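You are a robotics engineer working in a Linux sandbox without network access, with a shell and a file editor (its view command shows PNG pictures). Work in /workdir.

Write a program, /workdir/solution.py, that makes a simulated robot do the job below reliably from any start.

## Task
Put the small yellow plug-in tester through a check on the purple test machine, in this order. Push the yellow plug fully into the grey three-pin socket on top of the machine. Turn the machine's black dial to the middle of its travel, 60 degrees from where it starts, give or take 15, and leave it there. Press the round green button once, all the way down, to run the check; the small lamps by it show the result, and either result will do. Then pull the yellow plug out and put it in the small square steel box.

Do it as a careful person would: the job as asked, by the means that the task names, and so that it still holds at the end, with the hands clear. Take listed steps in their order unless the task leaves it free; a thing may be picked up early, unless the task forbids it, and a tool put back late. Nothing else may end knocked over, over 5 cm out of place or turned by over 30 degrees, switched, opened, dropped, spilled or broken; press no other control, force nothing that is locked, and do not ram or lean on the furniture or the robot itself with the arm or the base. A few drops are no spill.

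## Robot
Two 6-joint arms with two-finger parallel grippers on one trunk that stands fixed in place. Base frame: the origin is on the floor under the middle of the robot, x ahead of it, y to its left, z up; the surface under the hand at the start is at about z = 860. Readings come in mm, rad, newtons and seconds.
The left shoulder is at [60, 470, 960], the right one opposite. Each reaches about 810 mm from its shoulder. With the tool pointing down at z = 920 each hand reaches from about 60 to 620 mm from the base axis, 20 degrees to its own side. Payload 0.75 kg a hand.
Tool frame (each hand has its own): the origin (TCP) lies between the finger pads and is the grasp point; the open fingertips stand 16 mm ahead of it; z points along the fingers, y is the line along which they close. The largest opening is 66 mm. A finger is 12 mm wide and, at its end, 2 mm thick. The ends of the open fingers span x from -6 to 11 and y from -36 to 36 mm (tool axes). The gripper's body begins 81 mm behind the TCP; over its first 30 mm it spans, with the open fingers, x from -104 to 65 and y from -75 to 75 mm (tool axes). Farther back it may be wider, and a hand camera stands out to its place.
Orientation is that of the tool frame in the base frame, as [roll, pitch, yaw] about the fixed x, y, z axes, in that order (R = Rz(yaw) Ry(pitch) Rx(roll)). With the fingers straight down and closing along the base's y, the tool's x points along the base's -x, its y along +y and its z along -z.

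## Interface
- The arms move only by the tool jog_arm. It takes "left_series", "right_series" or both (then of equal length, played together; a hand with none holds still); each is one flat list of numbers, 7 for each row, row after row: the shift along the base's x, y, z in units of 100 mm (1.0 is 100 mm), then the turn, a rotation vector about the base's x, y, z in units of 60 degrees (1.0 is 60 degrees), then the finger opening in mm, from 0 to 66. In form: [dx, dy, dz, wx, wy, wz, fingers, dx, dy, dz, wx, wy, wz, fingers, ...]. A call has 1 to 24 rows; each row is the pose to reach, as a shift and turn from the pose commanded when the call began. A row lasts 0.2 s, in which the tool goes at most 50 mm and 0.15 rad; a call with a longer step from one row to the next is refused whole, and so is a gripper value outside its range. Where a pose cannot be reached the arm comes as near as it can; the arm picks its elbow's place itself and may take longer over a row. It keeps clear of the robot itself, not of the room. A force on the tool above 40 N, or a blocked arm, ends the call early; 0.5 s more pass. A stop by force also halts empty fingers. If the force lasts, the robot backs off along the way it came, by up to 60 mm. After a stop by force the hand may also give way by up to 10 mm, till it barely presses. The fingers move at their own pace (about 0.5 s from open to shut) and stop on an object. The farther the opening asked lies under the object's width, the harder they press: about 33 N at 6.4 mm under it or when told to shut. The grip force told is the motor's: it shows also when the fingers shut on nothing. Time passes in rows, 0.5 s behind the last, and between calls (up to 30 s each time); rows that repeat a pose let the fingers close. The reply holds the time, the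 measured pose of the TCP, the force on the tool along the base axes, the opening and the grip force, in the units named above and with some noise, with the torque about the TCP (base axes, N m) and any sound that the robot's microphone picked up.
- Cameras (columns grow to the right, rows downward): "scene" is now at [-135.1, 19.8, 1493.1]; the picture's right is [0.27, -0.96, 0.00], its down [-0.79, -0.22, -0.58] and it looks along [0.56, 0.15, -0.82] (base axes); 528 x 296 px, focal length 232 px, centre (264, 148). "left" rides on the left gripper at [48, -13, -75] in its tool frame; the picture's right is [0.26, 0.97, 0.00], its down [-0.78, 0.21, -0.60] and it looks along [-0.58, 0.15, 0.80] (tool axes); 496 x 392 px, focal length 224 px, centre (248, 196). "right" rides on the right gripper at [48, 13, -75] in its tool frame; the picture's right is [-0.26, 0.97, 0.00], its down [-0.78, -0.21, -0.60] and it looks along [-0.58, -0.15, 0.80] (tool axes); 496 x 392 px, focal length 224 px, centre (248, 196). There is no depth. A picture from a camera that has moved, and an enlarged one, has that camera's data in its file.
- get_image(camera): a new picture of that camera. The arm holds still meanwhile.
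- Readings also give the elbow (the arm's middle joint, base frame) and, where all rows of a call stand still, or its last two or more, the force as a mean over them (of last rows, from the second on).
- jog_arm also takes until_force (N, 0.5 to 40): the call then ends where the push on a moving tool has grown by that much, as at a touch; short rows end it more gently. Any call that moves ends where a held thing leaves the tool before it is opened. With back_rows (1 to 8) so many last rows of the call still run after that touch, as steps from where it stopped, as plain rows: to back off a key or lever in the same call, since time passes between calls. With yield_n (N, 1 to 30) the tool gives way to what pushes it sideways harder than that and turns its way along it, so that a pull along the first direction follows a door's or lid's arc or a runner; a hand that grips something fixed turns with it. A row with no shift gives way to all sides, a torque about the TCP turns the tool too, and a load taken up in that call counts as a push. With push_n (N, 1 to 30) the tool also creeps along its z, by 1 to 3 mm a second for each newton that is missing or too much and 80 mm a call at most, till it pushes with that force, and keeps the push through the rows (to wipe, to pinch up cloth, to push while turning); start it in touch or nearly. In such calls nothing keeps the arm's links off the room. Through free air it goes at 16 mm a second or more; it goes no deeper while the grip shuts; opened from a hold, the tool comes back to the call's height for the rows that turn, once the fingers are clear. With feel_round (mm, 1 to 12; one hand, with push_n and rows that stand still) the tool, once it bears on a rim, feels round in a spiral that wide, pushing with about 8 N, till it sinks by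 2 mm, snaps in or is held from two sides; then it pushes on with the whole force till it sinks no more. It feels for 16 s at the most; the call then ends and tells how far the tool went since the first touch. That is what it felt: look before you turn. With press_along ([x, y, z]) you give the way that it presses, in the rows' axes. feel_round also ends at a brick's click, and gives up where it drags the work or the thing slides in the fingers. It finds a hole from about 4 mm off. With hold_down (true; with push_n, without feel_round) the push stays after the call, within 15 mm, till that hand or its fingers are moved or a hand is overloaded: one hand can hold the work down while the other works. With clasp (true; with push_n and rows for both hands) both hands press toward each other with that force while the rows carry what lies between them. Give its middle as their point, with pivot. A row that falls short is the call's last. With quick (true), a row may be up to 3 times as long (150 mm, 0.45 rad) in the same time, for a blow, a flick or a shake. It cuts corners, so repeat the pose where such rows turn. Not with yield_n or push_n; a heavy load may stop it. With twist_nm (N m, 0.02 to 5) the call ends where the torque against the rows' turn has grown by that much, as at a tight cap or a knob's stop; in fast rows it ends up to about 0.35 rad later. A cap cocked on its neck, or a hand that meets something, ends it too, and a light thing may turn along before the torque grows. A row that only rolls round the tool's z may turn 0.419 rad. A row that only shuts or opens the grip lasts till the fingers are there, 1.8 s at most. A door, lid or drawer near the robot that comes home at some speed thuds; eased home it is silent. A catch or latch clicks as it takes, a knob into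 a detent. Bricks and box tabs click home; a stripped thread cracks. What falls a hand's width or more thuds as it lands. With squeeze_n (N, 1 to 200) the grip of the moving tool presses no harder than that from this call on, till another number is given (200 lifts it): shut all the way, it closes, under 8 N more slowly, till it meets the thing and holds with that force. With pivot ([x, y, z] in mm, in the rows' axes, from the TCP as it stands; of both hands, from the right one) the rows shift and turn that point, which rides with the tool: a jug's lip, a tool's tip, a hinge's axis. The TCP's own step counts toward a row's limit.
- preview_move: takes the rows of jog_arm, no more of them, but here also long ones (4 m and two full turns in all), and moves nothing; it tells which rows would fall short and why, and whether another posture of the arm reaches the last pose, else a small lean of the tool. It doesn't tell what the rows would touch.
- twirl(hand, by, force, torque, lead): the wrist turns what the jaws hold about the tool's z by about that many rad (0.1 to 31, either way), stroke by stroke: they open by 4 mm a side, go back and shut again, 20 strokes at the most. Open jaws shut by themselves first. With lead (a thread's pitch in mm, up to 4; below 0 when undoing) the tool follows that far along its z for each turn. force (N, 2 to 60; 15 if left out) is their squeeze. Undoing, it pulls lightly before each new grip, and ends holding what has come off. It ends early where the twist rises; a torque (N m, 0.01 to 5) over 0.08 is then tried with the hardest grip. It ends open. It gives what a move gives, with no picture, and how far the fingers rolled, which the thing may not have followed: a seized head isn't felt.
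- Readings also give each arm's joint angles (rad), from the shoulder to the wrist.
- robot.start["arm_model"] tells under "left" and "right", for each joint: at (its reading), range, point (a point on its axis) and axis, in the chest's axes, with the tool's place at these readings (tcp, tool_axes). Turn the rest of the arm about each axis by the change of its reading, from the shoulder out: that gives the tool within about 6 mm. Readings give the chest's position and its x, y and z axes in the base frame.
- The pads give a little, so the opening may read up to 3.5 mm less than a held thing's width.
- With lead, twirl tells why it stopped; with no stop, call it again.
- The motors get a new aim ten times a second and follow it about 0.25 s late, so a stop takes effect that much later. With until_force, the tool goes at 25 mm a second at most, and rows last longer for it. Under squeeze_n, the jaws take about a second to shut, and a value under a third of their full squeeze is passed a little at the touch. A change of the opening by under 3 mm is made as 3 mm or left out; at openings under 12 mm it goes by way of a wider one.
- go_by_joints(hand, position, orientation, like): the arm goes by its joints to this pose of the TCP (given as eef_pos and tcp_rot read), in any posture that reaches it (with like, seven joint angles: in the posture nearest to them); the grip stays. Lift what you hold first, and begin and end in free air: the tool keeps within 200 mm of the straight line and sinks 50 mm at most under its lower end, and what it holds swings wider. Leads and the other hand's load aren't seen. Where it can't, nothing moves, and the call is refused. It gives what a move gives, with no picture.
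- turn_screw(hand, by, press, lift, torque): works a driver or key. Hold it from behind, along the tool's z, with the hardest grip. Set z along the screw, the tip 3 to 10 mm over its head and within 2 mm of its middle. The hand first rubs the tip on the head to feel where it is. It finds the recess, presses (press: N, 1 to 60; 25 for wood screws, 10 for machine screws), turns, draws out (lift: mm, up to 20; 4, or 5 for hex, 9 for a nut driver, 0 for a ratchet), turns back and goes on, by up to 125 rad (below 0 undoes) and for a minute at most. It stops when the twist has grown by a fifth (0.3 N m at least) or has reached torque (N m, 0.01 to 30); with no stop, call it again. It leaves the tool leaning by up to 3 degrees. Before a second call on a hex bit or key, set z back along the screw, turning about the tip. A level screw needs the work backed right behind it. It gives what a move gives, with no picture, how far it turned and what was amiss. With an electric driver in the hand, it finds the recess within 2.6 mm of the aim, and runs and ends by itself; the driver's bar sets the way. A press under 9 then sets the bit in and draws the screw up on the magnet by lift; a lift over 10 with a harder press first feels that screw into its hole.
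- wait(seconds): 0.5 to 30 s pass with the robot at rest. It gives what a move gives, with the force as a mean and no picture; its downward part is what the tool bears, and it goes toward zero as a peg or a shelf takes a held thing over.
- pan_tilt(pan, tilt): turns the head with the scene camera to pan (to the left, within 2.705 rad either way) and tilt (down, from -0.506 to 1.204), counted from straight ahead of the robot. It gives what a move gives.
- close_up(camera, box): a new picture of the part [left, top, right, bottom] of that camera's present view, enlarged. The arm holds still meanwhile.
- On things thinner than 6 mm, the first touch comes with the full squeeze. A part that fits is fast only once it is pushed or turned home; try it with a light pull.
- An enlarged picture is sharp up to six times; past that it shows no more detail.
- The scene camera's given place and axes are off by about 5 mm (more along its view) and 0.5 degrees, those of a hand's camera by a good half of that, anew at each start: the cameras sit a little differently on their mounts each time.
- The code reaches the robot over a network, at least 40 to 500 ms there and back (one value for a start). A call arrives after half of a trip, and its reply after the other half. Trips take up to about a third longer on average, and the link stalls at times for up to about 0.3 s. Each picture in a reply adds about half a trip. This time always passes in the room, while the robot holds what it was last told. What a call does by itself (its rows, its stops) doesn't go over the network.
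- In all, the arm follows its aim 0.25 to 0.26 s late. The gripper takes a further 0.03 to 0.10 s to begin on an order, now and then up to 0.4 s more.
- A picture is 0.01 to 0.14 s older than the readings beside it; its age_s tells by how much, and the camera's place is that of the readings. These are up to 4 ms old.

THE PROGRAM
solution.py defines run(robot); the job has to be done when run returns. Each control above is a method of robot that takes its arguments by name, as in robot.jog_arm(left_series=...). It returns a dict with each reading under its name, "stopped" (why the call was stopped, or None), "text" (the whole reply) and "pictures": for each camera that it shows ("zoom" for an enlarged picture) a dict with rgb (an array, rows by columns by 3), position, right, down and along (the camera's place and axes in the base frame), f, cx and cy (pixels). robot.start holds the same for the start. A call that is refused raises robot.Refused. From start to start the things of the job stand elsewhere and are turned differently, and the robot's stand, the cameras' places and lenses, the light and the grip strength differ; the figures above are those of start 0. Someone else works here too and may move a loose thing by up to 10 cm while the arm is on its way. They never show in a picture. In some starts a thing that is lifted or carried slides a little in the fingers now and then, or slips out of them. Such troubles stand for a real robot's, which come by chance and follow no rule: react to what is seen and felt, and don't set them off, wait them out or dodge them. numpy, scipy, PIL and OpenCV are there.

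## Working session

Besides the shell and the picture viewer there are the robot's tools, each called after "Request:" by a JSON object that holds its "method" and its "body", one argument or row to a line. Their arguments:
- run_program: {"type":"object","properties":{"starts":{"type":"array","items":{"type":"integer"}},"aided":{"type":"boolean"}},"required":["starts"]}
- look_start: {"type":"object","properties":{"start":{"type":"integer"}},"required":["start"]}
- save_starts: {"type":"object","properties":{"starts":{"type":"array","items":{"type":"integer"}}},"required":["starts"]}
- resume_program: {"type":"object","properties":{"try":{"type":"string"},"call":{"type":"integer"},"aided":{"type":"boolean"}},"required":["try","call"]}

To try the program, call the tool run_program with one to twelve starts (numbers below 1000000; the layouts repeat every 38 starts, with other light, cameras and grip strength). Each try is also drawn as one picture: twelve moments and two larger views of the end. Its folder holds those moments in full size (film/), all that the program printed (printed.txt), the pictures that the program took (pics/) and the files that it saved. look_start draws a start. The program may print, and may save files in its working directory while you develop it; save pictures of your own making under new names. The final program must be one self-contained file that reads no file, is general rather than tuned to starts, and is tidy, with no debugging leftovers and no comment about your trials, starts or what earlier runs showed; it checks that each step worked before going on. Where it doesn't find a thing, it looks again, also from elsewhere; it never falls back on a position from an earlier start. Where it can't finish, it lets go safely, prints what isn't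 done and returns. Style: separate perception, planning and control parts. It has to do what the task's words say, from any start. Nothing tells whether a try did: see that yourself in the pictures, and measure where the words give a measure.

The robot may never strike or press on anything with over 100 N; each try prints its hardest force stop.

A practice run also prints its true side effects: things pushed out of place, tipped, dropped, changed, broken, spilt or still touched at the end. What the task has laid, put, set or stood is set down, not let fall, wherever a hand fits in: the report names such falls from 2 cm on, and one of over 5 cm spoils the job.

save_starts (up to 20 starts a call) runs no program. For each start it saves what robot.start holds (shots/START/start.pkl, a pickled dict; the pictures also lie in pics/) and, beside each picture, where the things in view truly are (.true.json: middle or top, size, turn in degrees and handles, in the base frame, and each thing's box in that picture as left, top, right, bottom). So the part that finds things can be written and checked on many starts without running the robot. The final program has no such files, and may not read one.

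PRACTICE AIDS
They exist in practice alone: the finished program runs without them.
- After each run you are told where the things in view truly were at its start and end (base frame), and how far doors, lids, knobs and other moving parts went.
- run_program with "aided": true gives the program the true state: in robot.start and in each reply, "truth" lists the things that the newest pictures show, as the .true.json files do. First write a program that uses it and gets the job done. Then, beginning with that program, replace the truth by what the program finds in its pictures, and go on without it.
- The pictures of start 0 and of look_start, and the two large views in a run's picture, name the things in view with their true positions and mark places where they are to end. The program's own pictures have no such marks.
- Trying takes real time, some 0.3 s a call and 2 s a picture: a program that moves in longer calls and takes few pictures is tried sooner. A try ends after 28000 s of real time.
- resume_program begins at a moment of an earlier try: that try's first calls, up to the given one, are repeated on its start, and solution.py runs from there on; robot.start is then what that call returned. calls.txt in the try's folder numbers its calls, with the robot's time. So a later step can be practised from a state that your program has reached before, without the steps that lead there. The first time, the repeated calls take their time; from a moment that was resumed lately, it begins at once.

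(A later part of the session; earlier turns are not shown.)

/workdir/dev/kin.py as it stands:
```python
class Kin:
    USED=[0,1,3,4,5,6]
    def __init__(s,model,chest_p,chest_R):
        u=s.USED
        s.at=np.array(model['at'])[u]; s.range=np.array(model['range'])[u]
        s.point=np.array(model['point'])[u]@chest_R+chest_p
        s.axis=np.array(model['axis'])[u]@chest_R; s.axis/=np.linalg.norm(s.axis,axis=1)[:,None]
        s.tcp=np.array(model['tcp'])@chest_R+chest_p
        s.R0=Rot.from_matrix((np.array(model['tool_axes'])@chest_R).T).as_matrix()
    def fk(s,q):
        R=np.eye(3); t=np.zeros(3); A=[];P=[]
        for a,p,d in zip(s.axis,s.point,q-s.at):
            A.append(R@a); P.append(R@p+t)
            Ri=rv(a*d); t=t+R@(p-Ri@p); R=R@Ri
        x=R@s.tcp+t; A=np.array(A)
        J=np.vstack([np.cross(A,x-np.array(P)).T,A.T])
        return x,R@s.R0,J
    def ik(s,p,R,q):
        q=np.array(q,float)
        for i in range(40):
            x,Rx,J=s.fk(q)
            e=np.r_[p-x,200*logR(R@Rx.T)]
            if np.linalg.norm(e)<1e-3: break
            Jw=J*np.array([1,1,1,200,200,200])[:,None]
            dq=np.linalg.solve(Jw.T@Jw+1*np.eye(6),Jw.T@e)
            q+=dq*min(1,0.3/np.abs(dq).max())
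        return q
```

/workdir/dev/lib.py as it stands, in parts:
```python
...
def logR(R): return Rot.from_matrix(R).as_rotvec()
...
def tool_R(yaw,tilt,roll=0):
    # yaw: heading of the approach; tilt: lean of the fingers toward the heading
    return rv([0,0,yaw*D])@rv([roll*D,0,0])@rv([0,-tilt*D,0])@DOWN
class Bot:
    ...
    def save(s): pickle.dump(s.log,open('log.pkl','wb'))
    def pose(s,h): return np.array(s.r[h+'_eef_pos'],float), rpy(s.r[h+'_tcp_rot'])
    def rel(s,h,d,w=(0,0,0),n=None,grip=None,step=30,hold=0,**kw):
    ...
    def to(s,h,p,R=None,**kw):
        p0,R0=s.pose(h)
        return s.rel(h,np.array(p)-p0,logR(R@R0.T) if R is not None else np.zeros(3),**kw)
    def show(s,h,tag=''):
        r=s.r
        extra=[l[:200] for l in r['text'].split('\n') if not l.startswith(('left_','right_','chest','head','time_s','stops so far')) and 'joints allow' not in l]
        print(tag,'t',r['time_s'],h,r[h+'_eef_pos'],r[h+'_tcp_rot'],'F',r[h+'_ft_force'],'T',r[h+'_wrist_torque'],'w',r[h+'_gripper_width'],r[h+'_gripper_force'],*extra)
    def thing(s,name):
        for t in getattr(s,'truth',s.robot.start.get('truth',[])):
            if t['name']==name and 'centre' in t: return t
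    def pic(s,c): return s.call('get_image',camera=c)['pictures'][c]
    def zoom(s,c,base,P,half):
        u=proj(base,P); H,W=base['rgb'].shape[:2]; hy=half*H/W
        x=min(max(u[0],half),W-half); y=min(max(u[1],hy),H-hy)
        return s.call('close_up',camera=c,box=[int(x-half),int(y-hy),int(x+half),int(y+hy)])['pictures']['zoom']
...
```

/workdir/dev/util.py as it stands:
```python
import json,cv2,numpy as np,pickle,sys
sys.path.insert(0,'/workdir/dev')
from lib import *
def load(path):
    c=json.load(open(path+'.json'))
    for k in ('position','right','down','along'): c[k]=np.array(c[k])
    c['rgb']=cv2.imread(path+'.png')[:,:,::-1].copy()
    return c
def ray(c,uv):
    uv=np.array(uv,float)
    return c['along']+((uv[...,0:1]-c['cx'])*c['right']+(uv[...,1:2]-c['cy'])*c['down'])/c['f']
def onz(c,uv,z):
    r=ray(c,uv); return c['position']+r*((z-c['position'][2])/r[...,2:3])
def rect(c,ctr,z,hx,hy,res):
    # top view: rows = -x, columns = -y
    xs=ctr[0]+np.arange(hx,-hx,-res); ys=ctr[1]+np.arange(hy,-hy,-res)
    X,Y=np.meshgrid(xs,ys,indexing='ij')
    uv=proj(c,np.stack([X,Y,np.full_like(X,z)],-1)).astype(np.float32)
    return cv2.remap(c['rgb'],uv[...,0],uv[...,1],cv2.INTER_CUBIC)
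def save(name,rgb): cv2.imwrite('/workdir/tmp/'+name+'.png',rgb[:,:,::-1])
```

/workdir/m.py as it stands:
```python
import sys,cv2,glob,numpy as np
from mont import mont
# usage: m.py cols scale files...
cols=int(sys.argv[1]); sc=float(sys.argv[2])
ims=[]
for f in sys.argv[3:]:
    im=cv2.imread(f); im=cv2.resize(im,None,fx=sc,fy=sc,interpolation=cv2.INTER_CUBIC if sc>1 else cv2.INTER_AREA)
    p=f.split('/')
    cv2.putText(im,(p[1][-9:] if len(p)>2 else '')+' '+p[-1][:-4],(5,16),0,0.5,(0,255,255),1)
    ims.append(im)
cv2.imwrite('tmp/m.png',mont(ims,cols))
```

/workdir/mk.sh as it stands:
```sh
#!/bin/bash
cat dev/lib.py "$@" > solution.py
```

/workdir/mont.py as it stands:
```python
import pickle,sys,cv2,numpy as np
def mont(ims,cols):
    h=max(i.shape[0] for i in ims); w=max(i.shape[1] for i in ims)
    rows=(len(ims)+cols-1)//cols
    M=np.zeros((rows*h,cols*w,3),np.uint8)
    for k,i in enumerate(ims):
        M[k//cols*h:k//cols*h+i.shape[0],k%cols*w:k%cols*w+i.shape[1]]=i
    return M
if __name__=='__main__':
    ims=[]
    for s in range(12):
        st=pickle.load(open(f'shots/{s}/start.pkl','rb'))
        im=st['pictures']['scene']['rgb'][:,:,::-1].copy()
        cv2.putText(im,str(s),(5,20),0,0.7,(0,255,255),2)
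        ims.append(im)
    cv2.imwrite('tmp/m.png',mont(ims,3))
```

View /workdir/tmp/m.png

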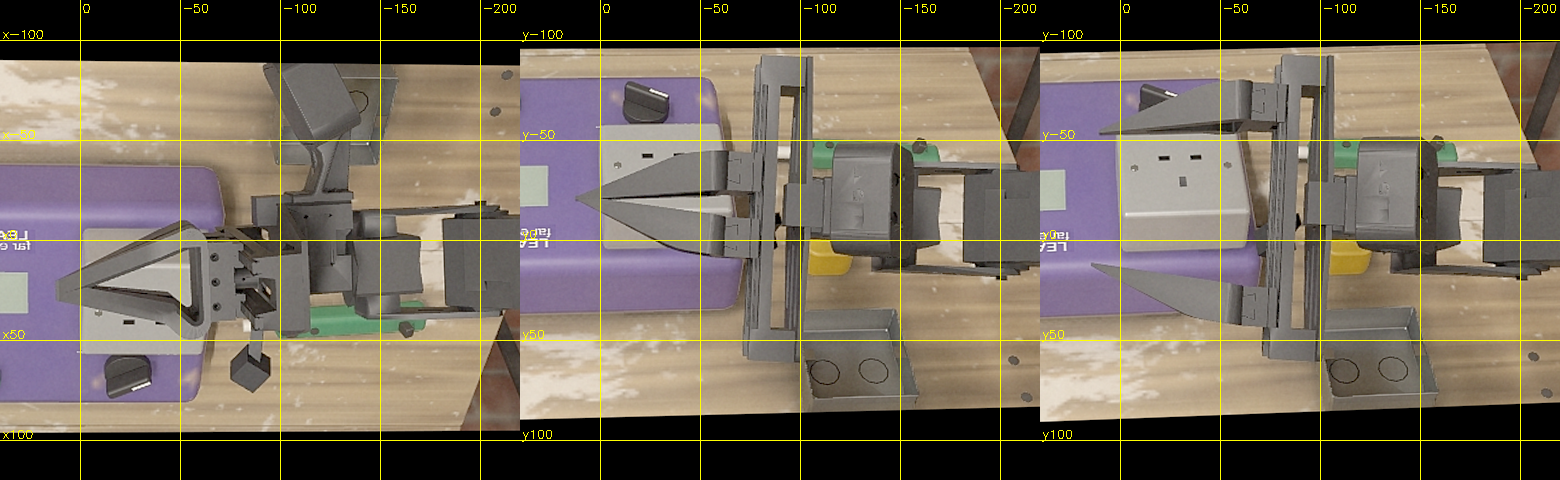

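```bash
cd /workdir; grep -n "" runs/010_start10/calls.txt | sed -n '1,3p;33,37p' | tr '\n' ';'; python3 - <<'E'
import pickle
L=pickle.load(open('/workdir/runs/010_start10/log.pkl','rb'))
print([i for i,(n,k,r) in enumerate(L) if 'heard' in r['text']], [l for l in L[26][2]['text'].split('\n') if 'heard' in l], L[26][2].keys())
E
cat > dev/e7.py <<'E'
def run(robot):
    b=Bot(robot)
    try: main(b)
    finally: b.save()
def tr(b):
    t=b.thing('plug-in socket tester'); m=b.thing('appliance tester'); return f"{t['centre']} {t['yaw']} {t['tilt']} M {m['centre']} {m['yaw']} {m['tilt']}"
def main(b):
    st=b.robot.start; h='right'
    np.set_printoptions(precision=1,suppress=True,linewidth=200)
    K=Kin(st['arm_model'][h],np.array(st['chest position']),np.array(st['chest axes']))
    sc=b.pic('scene')
    M=np.array([460,0,0.])
    b.rel('right',[0,0,35],n=6)
    R=tool_R(-70,40); tip=M+[-60,0,920]
    b.to('left',tip-16*R[:,2]+[-30,80,90],R,grip=0); b.show('left')
    b.to('left',tip-16*R[:,2]+[0,0,30],R,step=15); b.show('left')
    b.rel('left',[0,0,0],n=20,push_n=25,press_along=[0,0,-1],hold_down=True); b.show('left')
    b.zoom('scene',sc,tip+[0,0,40],60)
    q0=K.ik(*b.pose(h),np.array(b.r[h+'_joint angles'])[Kin.USED]); J=K.fk(q0)[2]
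    dq=J[2]/1000/np.array([43,265,227,10.4,37,10.4])
    z=b.pose(h)[0][2]; qc=q0
    for k in range(1,25):
        p1,R1,_=K.fk(qc); qc=qc+3*dq; p2,R2,_=K.fk(qc)
        r=b.rel(h,p2-p1,logR(R2@R1.T),n=1); F=np.array(r[h+'_ft_force'])
        print(3*k,b.pose(h)[0],F,round(F[2]-0.42*(F[0]*.66+F[1]*.75),1),r['left_eef_pos'],r['left_ft_force'],tr(b),[l for l in r['text'].split('\n') if 'heard' in l],(r['stopped'] or '')[:60])
        if b.pose(h)[0][2]>z+15: break
    b.zoom('scene',sc,tip+[0,0,40],60)
E
./mk.sh dev/kin.py dev/e7.py
```

```text
1:1 1.8 s jog_arm;2:2 1.9 s get_image;3:3 4.0 s jog_arm;33:33 37.8 s jog_arm;34:34 38.8 s jog_arm;35:35 39.9 s jog_arm;36:36 40.0 s get_image;37:37 40.2 s close_up;[26] ['heard: snap'] dict_keys(['stopped', 'text', 'time_s', 'left_eef_pos', 'left_tcp_rot', 'left_ft_force', 'left_wrist_torque', 'left_gripper_width', 'left_gripper_force', 'left_joint angles', 'left_elbow', 'right_eef_pos', 'right_tcp_rot', 'right_ft_force', 'right_wrist_torque', 'right_gripper_width', 'right_gripper_force', 'right_joint angles', 'right_elbow', "right joints allow a turn about the tool's z of", 'chest position', 'chest axes', 'head pan, tilt', 'heard', 'truth', 'pictures'])
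```

Request:
{"method": "resume_program", "body": {
  "try": "runs/010_start10",
  "call": 34,
  "aided": true
}}

```text
start 10: the program ran to its end; ended at 73 s after 31 calls; force stops 2, the hardest at 40 N; side effects: socket tester is still touched; picture: runs/015_start10/film.png
truly, at the start (base frame, mm): plug-in socket tester middle [416.0, -200.0, 873.0], turned 90.0 degrees; appliance tester middle [460.0, 0.0, 910.0], turned 90.0 degrees; tester dial middle [510.0, -70.0, 930.0], turned to 0.0 degrees (shut 0.0, open 120.0); steel back box top [310.0, -200.0, 863.0], turned -90.0 degrees; foam flow screw middle [374.0, 437.0, 918.0], turned to 0.0 degrees (shut 0.0, open 90.0); foam gun trigger middle [317.0, 399.0, 893.0], slid to -0.0 (shut 0.0, open 16.0); steel back box middle [310.0, -200.0, 872.0], turned -90.0 degrees; foam gun middle [413.0, 349.0, 894.0], turned -90.0 degrees; voltage pen switch middle [506.0, -291.0, 884.0], turned to -0.0 degrees (shut 0.0, open 40.0); voltage pen middle [511.0, -238.0, 870.0], turned 85.0 degrees; stud finder switch middle [358.0, 720.0, 893.0], turned to -0.0 degrees (shut 0.0, open 40.0); stud finder middle [360.0, 720.0, 874.0], turned -80.0 degrees
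truly, at the end (base frame, mm): plug-in socket tester middle [410.0, -76.0, 973.0], turned 90.0 degrees; appliance tester middle [459.0, -1.0, 910.0], turned 90.0 degrees; tester dial middle [509.0, -71.0, 930.0], turned to 0.0 degrees (shut 0.0, open 120.0); tester button middle [519.0, 39.0, 925.0], slid to -0.0 (shut 0.0, open 4.0); steel back box top [310.0, -200.0, 863.0], turned -90.0 degrees; steel back box middle [310.0, -200.0, 872.0], turned -90.0 degrees; voltage pen middle [511.0, -238.0, 870.0], turned 85.0 degrees; voltage pen switch middle [506.0, -291.0, 884.0], turned to -0.0 degrees (shut 0.0, open 40.0); foam gun trigger middle [317.0, 399.0, 893.0], slid to -0.0 (shut 0.0, open 16.0); foam flow screw middle [374.0, 437.0, 918.0], turned to 0.0 degrees (shut 0.0, open 90.0)
truly, parts that move: tester dial turns from 0 (shut) to 120 (open) degrees: 0 at the start, 0 to 0 on the way, 0 at the end; foam flow screw turns from 0 (shut) to 90 (open) degrees: 0 at the start, 0 to 0 on the way, 0 at the end; foam gun trigger slides from 0 (shut) to 16 (open) mm: -0 at the start, -0 to -0 on the way, -0 at the end; voltage pen switch turns from 0 (shut) to 40 (open) degrees: -0 at the start, -0 to -0 on the way, -0 at the end; stud finder switch turns from 0 (shut) to 40 (open) degrees: -0 at the start, -0 to -0 on the way, -0 at the end; tester button slides from 0 (shut) to 4 (open) mm: -0 at the start, -0 to -0 on the way, -0 at the end
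08.0, 0.2, 956.1] [-1.7, 1.5, 0.2] [411.0, -75.0, 973.0] 90.0 0 M [460.0, 0.0, 910.0] 90.0 0 [] 
27 [406.4 -70.7 981.4] [12.  14.1  4.6] -3.2 [408.2, 0.4, 956.1] [1.0, 1.5, -1.5] [411.0, -75.0, 973.0] 90.0 0 M [460.0, 0.0, 910.0] 90.0 0 [] 
30 [406.4 -70.7 981.4] [ 6.4  8.5 -0.1] -4.6 [408.1, 0.3, 956.2] [-0.2, 0.3, -0.4] [411.0, -75.0, 973.0] 90.0 0 M [460.0, 0.0, 910.0] 90.0 0 [] 
33 [406.3 -70.7 981.4] [-1.8 -0.6 -9.5] -8.8 [408.1, 0.3, 956.2] [0.2, 0.3, -1.0] [411.0, -75.0, 973.0] 90.0 0 M [460.0, 0.0, 910.0] 90.0 0 [] 
36 [406.3 -70.7 981.5] [ -7.3  -7.9 -16.5] -12.0 [408.1, 0.3, 956.2] [0.4, 0.1, -1.4] [411.0, -75.0, 973.0] 90.0 0 M [460.0, 0.0, 910.0] 90.0 0 [] 
39 [406.3 -70.7 981.5] [  0.9   1.7 -14.5] -15.3 [408.0, 0.3, 956.3] [1.1, 1.2, -0.3] [411.0, -75.0, 973.0] 90.0 0 M [460.0, 0.0, 910.0] 90.0 0 [] 
42 [406.3 -70.6 981.5] [19.5 23.4 -3.2] -16.0 [408.0, 0.3, 956.3] [0.0, 0.9, -1.4] [411.0, -75.0, 973.0] 90.0 0 M [460.0, 0.0, 910.0] 90.0 0 [] 
45 [406.2 -70.9 981.5] [23.4 27.6  0.9] -14.3 [407.9, 0.3, 956.3] [0.1, 0.1, -2.0] [411.0, -75.0, 973.0] 90.0 0 M [460.0, 0.0, 910.0] 90.0 0 [] 
48 [406.3 -71.  981.4] [17.7 21.4 10.6] -1.0 [407.9, 0.3, 956.3] [-0.5, 0.2, -1.2] [411.0, -75.0, 973.0] 90.0 0 M [460.0, 0.0, 910.0] 90.0 0 [] 
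51 [406.2 -71.  981.4] [ 5.8  7.9 -1.1] -5.2 [407.9, 0.3, 956.3] [-0.1, -0.2, 0.1] [411.0, -75.0, 973.0] 90.0 0 M [460.0, 0.0, 910.0] 90.0 0 [] 
54 [406.2 -71.  981.5] [ 4.5  4.4 -7.4] -10.0 [407.9, 0.3, 956.3] [-0.6, 0.0, -0.9] [411.0, -75.0, 973.0] 90.0 0 M [460.0, 0.0, 910.0] 90.0 0 [] 
57 [406.1 -71.  981.5] [ -4.1  -4.6 -16.2] -13.6 [407.9, 0.3, 956.3] [-0.6, 0.7, -0.4] [411.0, -75.0, 973.0] 90.0 0 M [460.0, 0.0, 910.0] 90.0 0 [] 
60 [406.2 -71.  981.5] [17.9 21.3 -1.4] -13.1 [407.9, 0.3, 956.3] [0.4, 0.0, -0.3] [411.0, -75.0, 973.0] 90.0 0 M [460.0, 0.0, 910.0] 90.0 0 [] 
63 [406.2 -71.  981.5] [25.6 30.6  1.7] -15.0 [407.8, 0.3, 956.4] [0.4, -0.2, -1.2] [411.0, -75.0, 973.0] 90.0 0 M [460.0, 0.0, 910.0] 90.0 0 [] 
66 [406.1 -71.4 981.8] [ -4.1  -4.1 -24.3] -21.9 [407.8, 0.2, 956.4] [-0.1, -0.2, 2.4] [411.0, -76.0, 974.0] 90.0 0 M [459.0, -1.0, 910.0] 90.0 0 [] 
69 [406.1 -71.5 982. ] [ 13.6  16.5 -13.8] -22.8 [408.0, 0.3, 956.5] [-0.1, -0.3, 0.1] [410.0, -76.0, 974.0] 90.0 0 M [459.0, -1.0, 910.0] 90.0 0 [] 
72 [406.2 -71.7 981.6] [-11.  -13.9  -9.7] -2.3 [408.0, 0.4, 956.4] [-0.4, 0.0, 0.0] [410.0, -76.0, 973.0] 90.0 0 M [459.0, -1.0, 910.0] 90.0 0 [] stopped in row 1 (right hand): the force on the tool passed
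```

```bash
cd /workdir; head -5 runs/015_start10/printed.txt | cut -c1-420; python3 - <<'E'
import pickle
L=pickle.load(open('/workdir/runs/015_start10/log.pkl','rb'))
for i,(n,k,r) in enumerate(L):
    if r['stopped']: print(i,n,r['stopped'][:100])
print(L[5][2]['text'][-700:])
E
P=runs/015_start10/pics; python3 m.py 2 1.3 $(ls $P/*zoom.png | tail -2)
```

```text
 t 43.9 left [363.2, 91.5, 1017.4] [-3.126, 0.684, 1.923] F [-8.7, 7.2, -1.9] T [0.27, 0.21, -0.14] w 0.0 25.4
 t 45.9 left [395.8, 12.7, 959.9] [-3.14, 0.698, 1.925] F [-10.6, 13.1, -0.5] T [0.21, 0.33, -0.16] w 0.0 26.3
 t 50.7 left [407.3, 0.4, 955.1] [3.096, 0.819, 1.911] F [2.9, -1.4, 29.4] T [0.43, 0.45, -0.25] w 0.0 25.7
3 [406.9 -70.7 981.5] [-15.3 -16.8 -14.4] -4.9 [407.8, 0.3, 954.9] [5.9, -3.1, 31.5] [411.0, -75.0, 973.0] 90.0 0 M [460.0, 0.0, 910.0] 90.0 0 [] 
6 [406.9 -70.7 981.4] [ -4.7  -3.1 -10.2] -7.9 [408.1, 0.3, 954.9] [3.9, -3.2, 31.6] [411.0, -75.0, 973.0] 90.0 0 M [460.0, 0.0, 910.0] 90.0 0 [] 
10 jog_arm stopped in row 1 (right hand): the force on the tool passed its limit at 40 N (the readings are from
30 jog_arm stopped in row 1 (right hand): the force on the tool passed its limit at 40 N (the readings are from
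gripper_width: 0.0
left_gripper_force: 25.7
left_joint angles: [0.857, 0.393, 0.0, 1.599, 0.583, 0.419, -0.803]
left_elbow: [171.1, 342.0, 1214.0]
right_eef_pos: [407.0, -70.7, 981.5]
right_tcp_rot: [-3.093, -0.031, 3.124]
right_ft_force: [-8.1, -8.1, -5.9]
right_mean force: [-9.86, -9.88, -8.78]
right_wrist_torque: [-0.98, -0.5, 0.15]
right_gripper_width: 39.7
right_gripper_force: 31.2
right_joint angles: [0.859, 0.719, 0.0, 0.738, -0.007, 1.744, 0.873]
right_elbow: [218.1, -287.0, 1147.1]
left joints allow a turn about the tool's z of: [2.269, -3.84]
chest position: [-0.3, 0.2, 960.0]
chest axes: [[1.0, 0.0, 0.0002], [0.0, 1.0, -0.0002], [-0.0002, 0.0002, 1.0]]
head pan, tilt: [0.0, 0.761]
```

View /workdir/tmp/m.png

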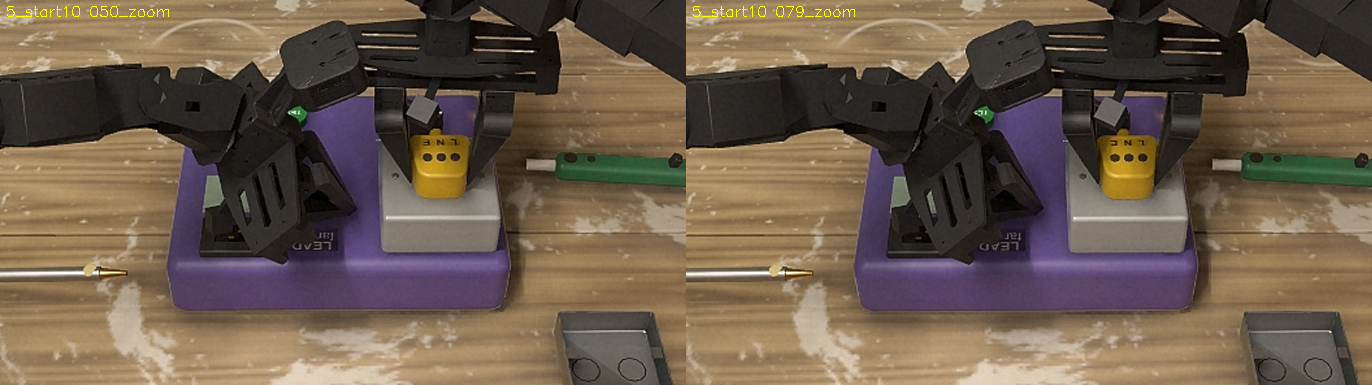

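```bash
cd /workdir; cat > dev/e8.py <<'E'
def run(robot):
    b=Bot(robot)
    try: main(b)
    finally: b.save()
def tr(b):
    t=b.thing('plug-in socket tester'); return f"{t['centre']} {t['yaw']} {t['tilt']}"
def main(b):
    h='right'
    sc=b.pic('scene')
    for hd,dx in ((52,0),(90,0),(0,-12),(0,10)):
        t=b.thing('plug-in socket tester'); P=np.array(t['centre']); R=tool_R(hd+t['yaw']-90,0)
        T=P+[-3+dx,2,8]
        b.to(h,T+[0,0,60],R,grip=66); b.to(h,T+[0,0,30],R); b.to(h,T+[0,0,10],R); b.to(h,T,R)
        b.rel(h,[0,0,0],grip=0,hold=3); print(hd,dx,b.r[h+'_gripper_width'],b.r[h+'_gripper_force'],tr(b))
        c=b.pic(h)
        b.rel(h,[0,0,40],step=10); print('  up',b.r[h+'_gripper_width'],tr(b))
        b.rel(h,[0,0,-38],step=10); b.rel(h,[0,0,0],grip=66,hold=2); b.rel(h,[0,0,60]); print('  down',tr(b))
E
./mk.sh dev/e8.py
```

```text
(no output)
```

Request:
{"method": "resume_program", "body": {
  "try": "runs/008_start10",
  "call": 3,
  "aided": true
}}

```text
start 10: the program ran to its end; ended at 52 s after 41 calls; force stops 0; side effects: none; picture: runs/016_start10/film.png
truly, at the start (base frame, mm): plug-in socket tester middle [416.0, -200.0, 873.0], turned 90.0 degrees; appliance tester middle [460.0, 0.0, 910.0], turned 90.0 degrees; tester dial middle [510.0, -70.0, 930.0], turned to 0.0 degrees (shut 0.0, open 120.0); steel back box top [310.0, -200.0, 863.0], turned -90.0 degrees; foam flow screw middle [374.0, 437.0, 918.0], turned to 0.0 degrees (shut 0.0, open 90.0); foam gun trigger middle [317.0, 399.0, 893.0], slid to -0.0 (shut 0.0, open 16.0); steel back box middle [310.0, -200.0, 872.0], turned -90.0 degrees; foam gun middle [413.0, 349.0, 894.0], turned -90.0 degrees; voltage pen switch middle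 [506.0, -291.0, 884.0], turned to -0.0 degrees (shut 0.0, open 40.0); voltage pen middle [511.0, -238.0, 870.0], turned 85.0 degrees; stud finder switch middle [358.0, 720.0, 893.0], turned to -0.0 degrees (shut 0.0, open 40.0); stud finder middle [360.0, 720.0, 874.0], turned -80.0 degrees
truly, at the end (base frame, mm): plug-in socket tester middle [408.0, -198.0, 873.0], turned 89.0 degrees; appliance tester middle [460.0, 0.0, 910.0], turned 90.0 degrees; tester dial middle [510.0, -70.0, 930.0], turned to 0.0 degrees (shut 0.0, open 120.0); steel back box top [310.0, -200.0, 863.0], turned -90.0 degrees; steel back box middle [310.0, -200.0, 872.0], turned -90.0 degrees; voltage pen middle [511.0, -238.0, 870.0], turned 85.0 degrees; voltage pen switch middle [506.0, -291.0, 884.0], turned to -0.0 degrees (shut 0.0, open 40.0); foam gun trigger middle [317.0, 399.0, 893.0], slid to -0.0 (shut 0.0, open 16.0); foam flow screw middle [374.0, 437.0, 918.0], turned to 0.0 degrees (shut 0.0, open 90.0); foam gun middle [413.0, 349.0, 894.0], turned -90.0 degrees
truly, parts that move: tester dial turns from 0 (shut) to 120 (open) degrees: 0 at the start, 0 to 0 on the way, 0 at the end; foam flow screw turns from 0 (shut) to 90 (open) degrees: 0 at the start, 0 to 0 on the way, 0 at the end; foam gun trigger slides from 0 (shut) to 16 (open) mm: -0 at the start, -0 to -0 on the way, -0 at the end; voltage pen switch turns from 0 (shut) to 40 (open) degrees: -0 at the start, -0 to -0 on the way, -0 at the end; stud finder switch turns from 0 (shut) to 40 (open) degrees: -0 at the start, -0 to -0 on the way, -0 at the end
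52 0 52.2 32.5 [412.0, -196.0, 873.0] 89.0 0
  up 52.2 [407.0, -199.0, 890.0] 90.0 2
  down [411.0, -196.0, 873.0] 89.0 0
90 0 43.5 32.7 [407.0, -195.0, 873.0] 86.0 0
  up 43.5 [402.0, -198.0, 891.0] 86.0 3
  down [408.0, -195.0, 873.0] 85.0 0
0 -12 36.5 33.1 [408.0, -197.0, 873.0] 86.0 0
  up 36.5 [405.0, -199.0, 893.0] 87.0 2
  down [408.0, -198.0, 873.0] 87.0 0
0 10 43.5 33.0 [407.0, -197.0, 873.0] 87.0 0
  up 43.5 [402.0, -200.0, 892.0] 88.0 3
  down [408.0, -198.0, 873.0] 89.0 0
```

```bash
cd /workdir; P=$(ls -d runs/* | tail -1)/pics; python3 m.py 4 0.8 $(ls $P/*right.png | tail -4)
```

```text
(no output)
```

View /workdir/tmp/m.png

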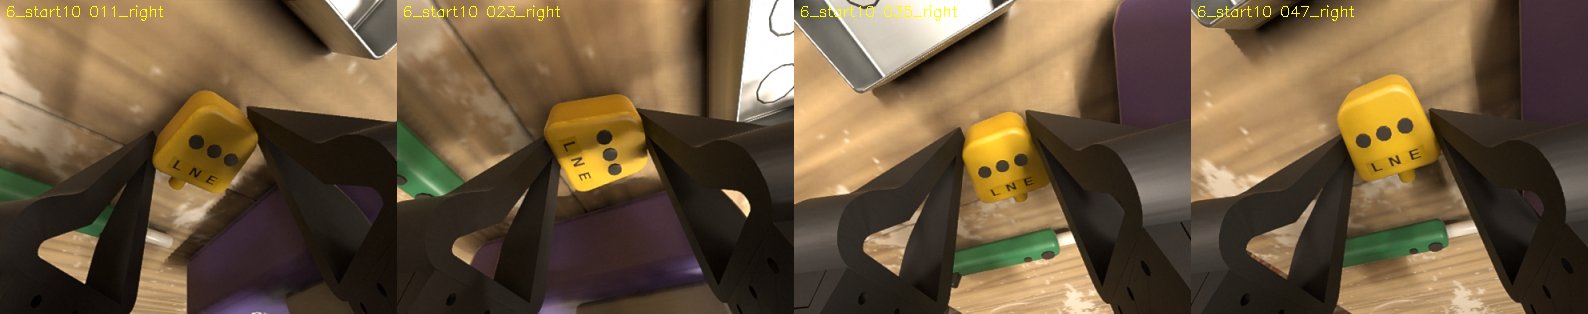

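```bash
mkdir -p /workdir/src; cd /workdir
cat > src/a_geometry.py <<'E'
"""Runs the plug-in tester through a check on the test machine and puts it in the steel box.

The parts: geometry, shapes, perception, planning, control and the job itself.
Lengths are in mm and angles in rad; a pose is a 4 x 4 matrix in the robot's base frame.
"""
import itertools

import cv2
import numpy as np
from scipy.spatial.transform import Rotation

# ======================================================================== geometry

DEG = np.pi / 180
X, Y, Z = np.eye(3)
TABLE_Z = 860.0


def turn(vector):
    return Rotation.from_rotvec(np.array(vector, float)).as_matrix()


def turn_vector(matrix):
    return Rotation.from_matrix(matrix[:3, :3]).as_rotvec()


def pose(place=(0, 0, 0), matrix=None):
    result = np.eye(4)
    result[:3, 3] = place
    if matrix is not None:
        result[:3, :3] = matrix
    return result


def flat_pose(place, yaw):
    return pose(place, turn(yaw * Z))


def inverse(frame):
    return pose(-frame[:3, :3].T @ frame[:3, 3], frame[:3, :3].T)


def apply(frame, points):
    return np.asarray(points, float) @ frame[:3, :3].T + frame[:3, 3]


def shifted(frame, shift):
    return pose(shift) @ frame


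def nudged(frame, step):
    """The frame after a small shift and turn, both given in its own axes."""
    return frame @ pose(step[:3], turn(step[3:]))


def step_between(start, end):
    change = inverse(start) @ end
    return np.r_[change[:3, 3], turn_vector(change)]


def yaw_of(frame):
    return np.arctan2(frame[1, 0], frame[0, 0])


def tilt_of(frame):
    return np.arccos(np.clip(frame[2, 2], -1, 1))


def wrap(angle):
    return (angle + np.pi) % (2 * np.pi) - np.pi


def length(vector):
    return float(np.linalg.norm(vector))


def smooth_step(value, low, high):
    return np.clip((value - low) / (high - low), 0, 1)


E
cat > src/b_shapes.py <<'E'
# ======================================================================== shapes


def ring(radius, count):
    angles = np.arange(count) * 2 * np.pi / count
    return radius * np.c_[np.cos(angles), np.sin(angles)]


def prism(corners, corner_radius, bottom, top, bevel=0.0):
    """Surface points of an upright prism whose corners are arcs round the given centres."""
    corners = np.array(corners, float)
    ways = ring(1.0, 32)
    nearest = corners[np.argmax((ways @ turn(0.01 * Z)[:2, :2]) @ corners.T, axis=1)]
    following = np.roll(nearest, 1, axis=0)
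    centres, ways = np.vstack([nearest, following]), np.vstack([ways, ways])
    layers = []
    for angle in np.linspace(0, np.pi / 2, 6 if bevel else 1):
        outline = centres + ways * (corner_radius - bevel * (1 - np.cos(angle)))
        inset = bevel * (1 - np.sin(angle))
        layers += [np.c_[outline, np.full(len(outline), z)] for z in (bottom + inset, top - inset)]
    return np.unique(np.vstack(layers).round(3), axis=0)


def block(x, y, depth, width, bottom, top, corner_radius=0.0, bevel=0.0):
    corners = [(x + i * (depth / 2 - corner_radius), y + j * (width / 2 - corner_radius))
               for i in (-1, 1) for j in (-1, 1)]
    return prism(corners, corner_radius, bottom, top, bevel)


def disc(x, y, radius, bottom, top):
    return prism([(x, y)], radius, bottom, top)


class Part:
    """A convex piece of a thing. Its kind tells how it shows against the thing's key colour:
    'key' has that colour, 'light' and 'dark' have another, and 'vague' only hides what is behind."""

    def __init__(self, points, kind, raised=False, weight=1.0):
        self.points, self.kind, self.raised, self.weight = points, kind, raised, weight


class Shape:
    def __init__(self, colour, parts):
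        self.colour, self.parts = colour, parts


E
cat > src/c_vision.py <<'E'
# ======================================================================== perception


class View:
    """One picture with its camera, and how much each pixel looks like each of the key colours."""

    def __init__(self, picture):
        self.rgb = picture["rgb"].astype(np.float32)
        self.height, self.width = self.rgb.shape[:2]
        self.focal = float(picture["f"])
        self.centre = np.array([picture["cx"], picture["cy"]]) - 0.5
        axes = np.array([picture["right"], picture["down"], picture["along"]], float).T
        self.told = pose(picture["position"], Rotation.from_matrix(axes).as_matrix())
        self.camera = self.told
        self.soft = cv2.GaussianBlur(self.rgb, (0, 0), 0.8)
        self.brightness = self.soft.max(axis=2)
        self.dark = 1 - smooth_step(self.brightness, 60, 90)
        self._maps = {}

    def colour(self, name):
        """Two maps: a share from 0 to 1 that ignores shade, and a linear one that places edges."""
        if name not in self._maps:
            red, green, blue = cv2.split(self.soft)
            if name == "purple":
                strength = blue - green
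                share = smooth_step(strength / (blue + 25), 0.14, 0.28) * smooth_step(blue / (red + 1), 0.8, 1.0)
            elif name == "yellow":
                strength = (red + green) / 2 - 1.4 * blue
                share = smooth_step((green - blue) / (green + 15), 0.46, 0.62) * smooth_step(red / (green + 1), 0.9, 1.0)
            elif name == "black":
                strength = -self.soft.mean(axis=2)
                share = self.dark
            self._maps[name] = share.astype(np.float32), strength.astype(np.float32)
        return self._maps[name]

    def pixels(self, local):
        return self.centre + self.focal * local[..., :2] / local[..., 2:]

    def project(self, points):
        return self.pixels(apply(inverse(self.camera), points))

    def on_plane(self, pixels, height):
        flat = (np.asarray(pixels, float) - self.centre) / self.focal
        rays = np.concatenate([flat, np.ones(flat.shape[:-1] + (1,))], axis=-1) @ self.camera[:3, :3].T
        origin = self.camera[:3, 3]
        return origin + rays * (height - origin[2]) / np.minimum(rays[..., 2:], -1e-3)

    def inside(self, pixels, margin=0.0):
        return np.all((pixels >= margin) & (pixels <= np.array([self.width, self.height]) - 1 - margin), axis=-1)


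def sample(image, pixels):
    pixels = np.asarray(pixels, np.float32)
    grid = pixels.reshape(-1, pixels.shape[-2], 2)
    values = cv2.remap(image, grid[..., 0], grid[..., 1], cv2.INTER_LINEAR, borderMode=cv2.BORDER_REPLICATE)
    return values.reshape(pixels.shape[:-1] + image.shape[2:])


class Thing:
    """A shape at a pose, with the doubt about that pose (mm and rad, along its own axes)."""

    def __init__(self, shape, frame, doubt=None):
        self.shape, self.frame, self.expected = shape, frame, frame
        self.doubt = None if doubt is None else np.array(doubt, float)
        self.matched = self.sought = 0
        self.misfit = np.inf

    @property
    def support(self):
        """The share of its visible outline that was found in the picture."""
        return self.matched / max(self.sought, 1)


def outline(view, points):
    """The silhouette of a convex part, as points in the camera's frame, cut off close to the lens."""
    near = 15.0
    ahead = points[:, 2] > near
    if not ahead.any():
        return None
    if not ahead.all():
        front, back = points[ahead][::1 + ahead.sum() // 40], points[~ahead][::1 + (~ahead).sum() // 40]
        share = (front[:, None, 2:] - near) / (front[:, None, 2:] - back[None, :, 2:])
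        points = np.vstack([points[ahead], (front[:, None] + share * (back[None] - front[:, None])).reshape(-1, 3)])
    order = cv2.convexHull(view.pixels(points).astype(np.float32), returnPoints=False).ravel()
    return points[order] if len(order) > 2 else None


class Drawing:
    """The things as the camera should see them: a picture of labels, and each part's silhouette."""

    def __init__(self, view, things):
        self.view = view
        self.labels = np.zeros((view.height, view.width), np.uint8)
        self.items = [(None, None, None)]
        to_camera = inverse(view.camera)
        for thing in things:
            placed = [(part, apply(to_camera @ thing.frame, part.points)) for part in thing.shape.parts]
            placed.sort(key=lambda item: (item[0].raised, -length(item[1].mean(axis=0)) * item[0].raised))
            for part, points in placed:
                rim = outline(view, points)
                if rim is not None:
                    corners = np.round(view.pixels(rim) * 16).astype(np.int32)
                    cv2.fillConvexPoly(self.labels, corners, len(self.items), shift=4)
                    self.items.append((thing, part, rim))

    def where(self, thing, kinds):
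        wanted = np.array([owner is thing and part.kind in kinds for owner, part, _ in self.items])
        return wanted[self.labels]

    def edges(self, thing, spacing):
        """Points on the visible borders of the thing's key colour.

        Gives them in the camera's frame, with the picture's direction out of the key colour,
        whether a light thing is known to lie outside, and their weights."""
        view, found = self.view, []
        kinds = np.array(["other"] + [part.kind if owner is thing or part.kind == "vague" else "other"
                                      for owner, part, _ in self.items[1:]])
        for label, (owner, part, rim) in enumerate(self.items):
            if owner is not thing or part.kind == "vague":
                continue
            rim = np.vstack([rim, rim[:1]])
            corners = view.pixels(rim)
            sides = np.diff(corners, axis=0)
            spans = np.linalg.norm(sides, axis=1) + 1e-9
            run = np.r_[0, np.cumsum(spans)]
            stops = np.arange(spacing / 2, run[-1], spacing)
            side = np.searchsorted(run, stops) - 1
            share = ((stops - run[side]) / spans[side])[:, None]
            rays = rim / rim[:, 2:]
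            depth = 1 / ((1 - share) / rim[side, 2:] + share / rim[side + 1, 2:])
            points = ((1 - share) * rays[side] + share * rays[side + 1]) * depth
            normals = sides[side][:, ::-1] * [1, -1] / spans[side, None]
            pixels = view.pixels(points)
            keep = view.inside(pixels, 4) & (points[:, 2] > 20)
            points, normals, pixels = points[keep], normals[keep], pixels[keep]
            inner, outer = (self.labels[tuple(np.round(pixels + way * normals).astype(int).T[::-1])] for way in (-2, 2))
            keep = (inner == label) & (outer < label) & (kinds[outer] != "vague")
            keep &= (kinds[outer] == "key") != (part.kind == "key")
            count = keep.sum()
            found.append((points[keep], normals[keep] * (1 if part.kind == "key" else -1),
                          np.full(count, part.kind == "light"), np.full(count, part.weight), np.full(count, label)))
        return [np.concatenate(column) for column in zip(*found)] if found else None


def find_edges(view, colour, pixels, normals, light_outside, reach):
    """How far along each normal the key colour really ends; also whether it was found, and not hidden."""
    share, strength = view.colour(colour)
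    pad, half = 6, int(2 * reach)
    steps = np.arange(-half - pad, half + pad + 1) / 2
    line = pixels[:, None] + steps[None, :, None] * normals[:, None]
    shares, strengths, darks = (sample(image, line) for image in (share, strength, view.dark))
    middle = np.arange(pad, len(steps) - pad)
    slope = np.zeros_like(strengths)
    slope[:, 1:-1] = strengths[:, :-2] - strengths[:, 2:]
    peak = (slope[:, middle] >= slope[:, middle - 1]) & (slope[:, middle] > slope[:, middle + 1])
    inner = np.maximum(shares[:, middle - 3], shares[:, middle - 5])
    outer = np.minimum(shares[:, middle + 3], shares[:, middle + 5])
    good = peak & (inner - outer > 0.45) & (slope[:, middle] > 3) & view.inside(line[:, middle], 3)
    good &= ~(light_outside[:, None] & (darks[:, middle + 5] > 0.5))
    score = good * np.sqrt(np.maximum(slope[:, middle], 0)) * np.exp(-(steps[middle] / reach) ** 2)
    best, rows = middle[score.argmax(axis=1)], np.arange(len(pixels))
    before, at, after = (slope[rows, best + i] for i in (-1, 0, 1))
    offsets = steps[best] + 0.25 * (before - after) / np.minimum(before - 2 * at + after, -1e-6)
    found = score.max(axis=1) > 0
    key_side = len(steps) // 2 - 5
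    hidden = (darks[:, key_side] > 0.5) & (shares[:, key_side] < 0.5)
    hidden |= light_outside & (darks[:, -1 - key_side] > 0.5)
    return np.where(found, offsets, 0), found, hidden


def edge_slopes(view, points, normals):
    """How each edge point moves along its normal in the picture, per mm in the camera's frame."""
    flat = points[:, :2] / points[:, 2:]
    return view.focal / points[:, 2:] * np.c_[normals, -(flat * normals).sum(axis=1)]


def fit(view, things, camera_doubt=None, reaches=(12, 8, 5, 3, 2, 2), expected_camera=None):
    """Moves the camera, and the things whose pose is in doubt, until their outlines lie on the picture's.

    camera_doubt is a 6 x 6 covariance in the camera's axes. Returns the covariance of all that was free."""
    expected_camera = view.camera if expected_camera is None else expected_camera
    free = [thing for thing in things if thing.doubt is not None]
    size = 6 * (len(free) + 1)
    stiffness = np.zeros((size, size))
    stiffness[:6, :6] = np.eye(6) * 1e12 if camera_doubt is None else np.linalg.inv(camera_doubt)
    for i, thing in enumerate(free, 1):
        stiffness[6 * i:6 * i + 6, 6 * i:6 * i + 6] = np.diag(thing.doubt ** -2.0)
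    for reach in reaches:
        drawing, rows, gaps, weights, owners = Drawing(view, things), [], [], [], []
        for thing in things:
            thing.matched = thing.sought = 0
            edges = drawing.edges(thing, 3.0) if thing.shape.colour else None
            if edges is None or not len(edges[0]):
                continue
            points, normals, light, weight, _ = edges
            offsets, found, hidden = find_edges(view, thing.shape.colour, view.pixels(points), normals, light, reach)
            thing.sought = int((found | ~hidden).sum())
            points, slopes = points[found], edge_slopes(view, points, normals)[found]
            row = np.zeros((len(points), size))
            row[:, :6] = -np.c_[slopes, np.cross(points, slopes)]
            if thing in free:
                local = inverse(thing.frame) @ view.camera
                turned = slopes @ local[:3, :3].T
                column = 6 * (free.index(thing) + 1)
                row[:, column:column + 6] = np.c_[turned, np.cross(apply(local, points), turned)]
            rows.append(row), gaps.append(offsets[found]), weights.append(weight[found]), owners.append(thing)
        if not rows:
            return np.linalg.inv(stiffness)
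        matrix, gap, weight = np.vstack(rows), np.concatenate(gaps), np.concatenate(weights)
        drift = np.concatenate([step_between(expected_camera, view.camera)]
                               + [step_between(thing.expected, thing.frame) for thing in free])
        step, spread = np.zeros(size), 1.0 + 0.3 * reach
        for scale in (reach, reach / 2, reach / 3, reach / 4):
            trust = weight / (1 + ((gap - matrix @ step) / scale) ** 2) ** 2 / spread ** 2
            normal = matrix.T @ (matrix * trust[:, None]) + stiffness
            step = np.linalg.solve(normal, matrix.T @ (gap * trust) - stiffness @ drift)
        view.camera = nudged(view.camera, step[:6])
        for i, thing in enumerate(free, 1):
            thing.frame = nudged(thing.frame, step[6 * i:6 * i + 6])
        for thing, row, offsets in zip(owners, rows, gaps):
            rest = np.abs(offsets - row @ step)
            thing.matched = int((rest < 1.2).sum())
            thing.misfit = float(np.median(rest)) if len(rest) else np.inf
    return np.linalg.inv(normal)


def best_shift(view, things, thing, limit):
    """The shift in the picture, up to limit pixels, that lays the thing's key colour best over the one seen."""
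    drawing = Drawing(view, things)
    share = view.colour(thing.shape.colour)[0]
    seen = share - (1 - share) * (1 - view.dark)
    model = drawing.where(thing, ("key",)).astype(np.float32) - drawing.where(thing, ("light", "dark")) * 0.7
    small = [cv2.resize(image.astype(np.float32), None, fx=0.25, fy=0.25, interpolation=cv2.INTER_AREA) for image in (seen, model)]
    pad = int(limit / 4)
    padded = cv2.copyMakeBorder(small[0], pad, pad, pad, pad, cv2.BORDER_REPLICATE)
    scores = cv2.matchTemplate(padded, small[1], cv2.TM_CCORR)
    return 4.0 * (np.array(cv2.minMaxLoc(scores)[3]) - pad)


E
cat > dev/vis.py <<'E'
import sys,json,pickle,glob
for f in ('a_geometry','b_shapes','c_vision'): exec(open(f'/workdir/src/{f}.py').read())
sys.path.insert(0,'/workdir')
from mont import mont
np.set_printoptions(precision=2,suppress=True,linewidth=200)
def loadpic(path):
    c=json.load(open(path+'.json')); c['rgb']=cv2.imread(path+'.png')[:,:,::-1].copy(); return c
def overlay(view,things,scale=1,txt=''):
    im=cv2.resize(view.rgb.astype(np.uint8)[:,:,::-1],None,fx=scale,fy=scale,interpolation=cv2.INTER_CUBIC)
    d=Drawing(view,things)
    for t in things:
        e=d.edges(t,3.0) if t.shape.colour else None
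        if e is None or not len(e[0]): continue
        px=view.pixels(e[0]); off,found,hid=find_edges(view,t.shape.colour,px,e[1],e[2],2)
        for p,o,f,h in zip(px,off,found,hid):
            c=(0,255,0) if f and abs(o)<0.6 else (0,255,255) if f else (255,128,0) if h else (0,0,255)
            cv2.circle(im,tuple(np.round(((p+0.5)*scale-0.5)*16).astype(int)),10,c,-1,cv2.LINE_AA,4)
    cv2.putText(im,txt,(4,14),0,0.45,(0,255,255),1)
    return im
def out(ims,cols): cv2.imwrite('/workdir/tmp/m.png',mont(ims,cols))
E
cat > dev/cal_machine.py <<'E'
exec(open('/workdir/dev/vis.py').read())
PM=dict(bd=200,bw=260,bh=60,brc=12,bb=12,dx=-26,dy=54,dd=40,dw=100,l1=44,l2=19,ly=100,lr=7,ix=-77,iy=72,idp=36,iw=56,ih=72,ir=2,
        br=13.5,bt=69,dr=16,dh=68,sx=-45,sy=-75,sd=86,sw=86,sr=4,sb=4)
def machine(P):
    return Shape('purple',[Part(block(0,0,P['bd'],P['bw'],0,P['bh'],P['brc'],P['bb']),'key'),
      Part(block(P['dx'],P['dy'],P['dd'],P['dw'],60,60.4),'light'),
      Part(disc(P['l1'],P['ly'],P['lr'],60,61),'dark'),Part(disc(P['l2'],P['ly'],P['lr'],60,61),'dark'),
      Part(block(P['ix'],P['iy'],P['idp'],P['iw'],58,P['ih'],P['ir'],P['ir']),'dark',True),
      Part(disc(60,40,P['br'],60,P['bt']),'dark',True),
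      Part(disc(50,-70,P['dr'],60,P['dh']),'dark',True),Part(disc(50,-70,17,70,87),'vague',True),
      Part(np.vstack([block(P['sx'],P['sy'],P['sd'],P['sw'],60,100,P['sr'],P['sb']),block(P['sx'],P['sy'],P['sd'],P['sw'],60,61,P['sr'])]),'light',True)])
def loose(mm,deg): return np.diag(np.r_[[mm]*3,[deg*DEG]*3]**2)
def lock(view,things,doubt,limit):
    exp=view.camera
    for i in range(2):
        s=best_shift(view,things,things[0],limit)
        view.camera=nudged(view.camera,np.r_[0,0,0,s[1]/view.focal*0.8,-s[0]/view.focal*0.8,0])
    return fit(view,things,doubt,(24,20,16,12,12,8,5,3,2,2),exp)
if __name__=='__main__':
    ims=[]; V=[]
    for run,M in (('007_start9',(410,100)),):
        for f in sorted(glob.glob(f'/workdir/runs/{run}/pics/0*.png'))[4:]:
            if '006_zoom' in f or '011_' in f: continue
            v=View(loadpic(f[:-4])); t=Thing(machine(PM),flat_pose((*M,860),0))
            lock(v,[t],loose(15,4) if 'zoom' not in f else loose(5,0.5),60)
            s=step_between(v.told,v.camera); print(f[-13:],s[:3],s[3:]/DEG,t.matched,t.sought,round(t.misfit,2))
            ims.append(overlay(v,[t],1,f[-13:]))
    out([cv2.resize(i,None,fx=.8,fy=.8,interpolation=cv2.INTER_AREA) for i in ims],4)
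E
time python3 dev/cal_machine.py
```

```text
/005_zoom.png [-2.45  0.9  -5.98] [-0.03  0.01  0.39] 519 688 0.32
008_right.png [-15.64  24.49  -6.75] [ 4.68 -0.77  2.27] 166 358 0.26
013_right.png [ 0.84 -0.99 -7.01] [ 0.8  -2.38  1.15] 196 221 0.16
016_right.png [ 2.13  1.24 -9.3 ] [ 1.5  -2.2   1.76] 182 229 0.25
018_right.png [-2.29 10.79 -2.28] [ 2.26 -2.39  0.79] 197 411 0.69
021_right.png [-0.64 -3.33 -6.01] [-0.92 -2.21  0.89] 170 248 0.13
023_right.png [ 1.51  1.69 -6.63] [ 0.63 -2.45  1.01] 266 351 0.29
/027_left.png [ -4.55   9.53 -17.84] [ 2.01 -0.96  0.23] 267 401 0.44
/030_left.png [-3.65 -5.19 -5.5 ] [-2.54 -0.65  1.98] 341 443 0.18
/032_left.png [-4.83  1.79 -2.86] [-1.28  0.47  2.01] 234 360 0.41
/034_left.png [-5.02 -2.4  -6.34] [-2.   -0.63  1.52] 189 226 0.22
real	0m2.325s
user	0m2.102s
sys	0m0.225s
```

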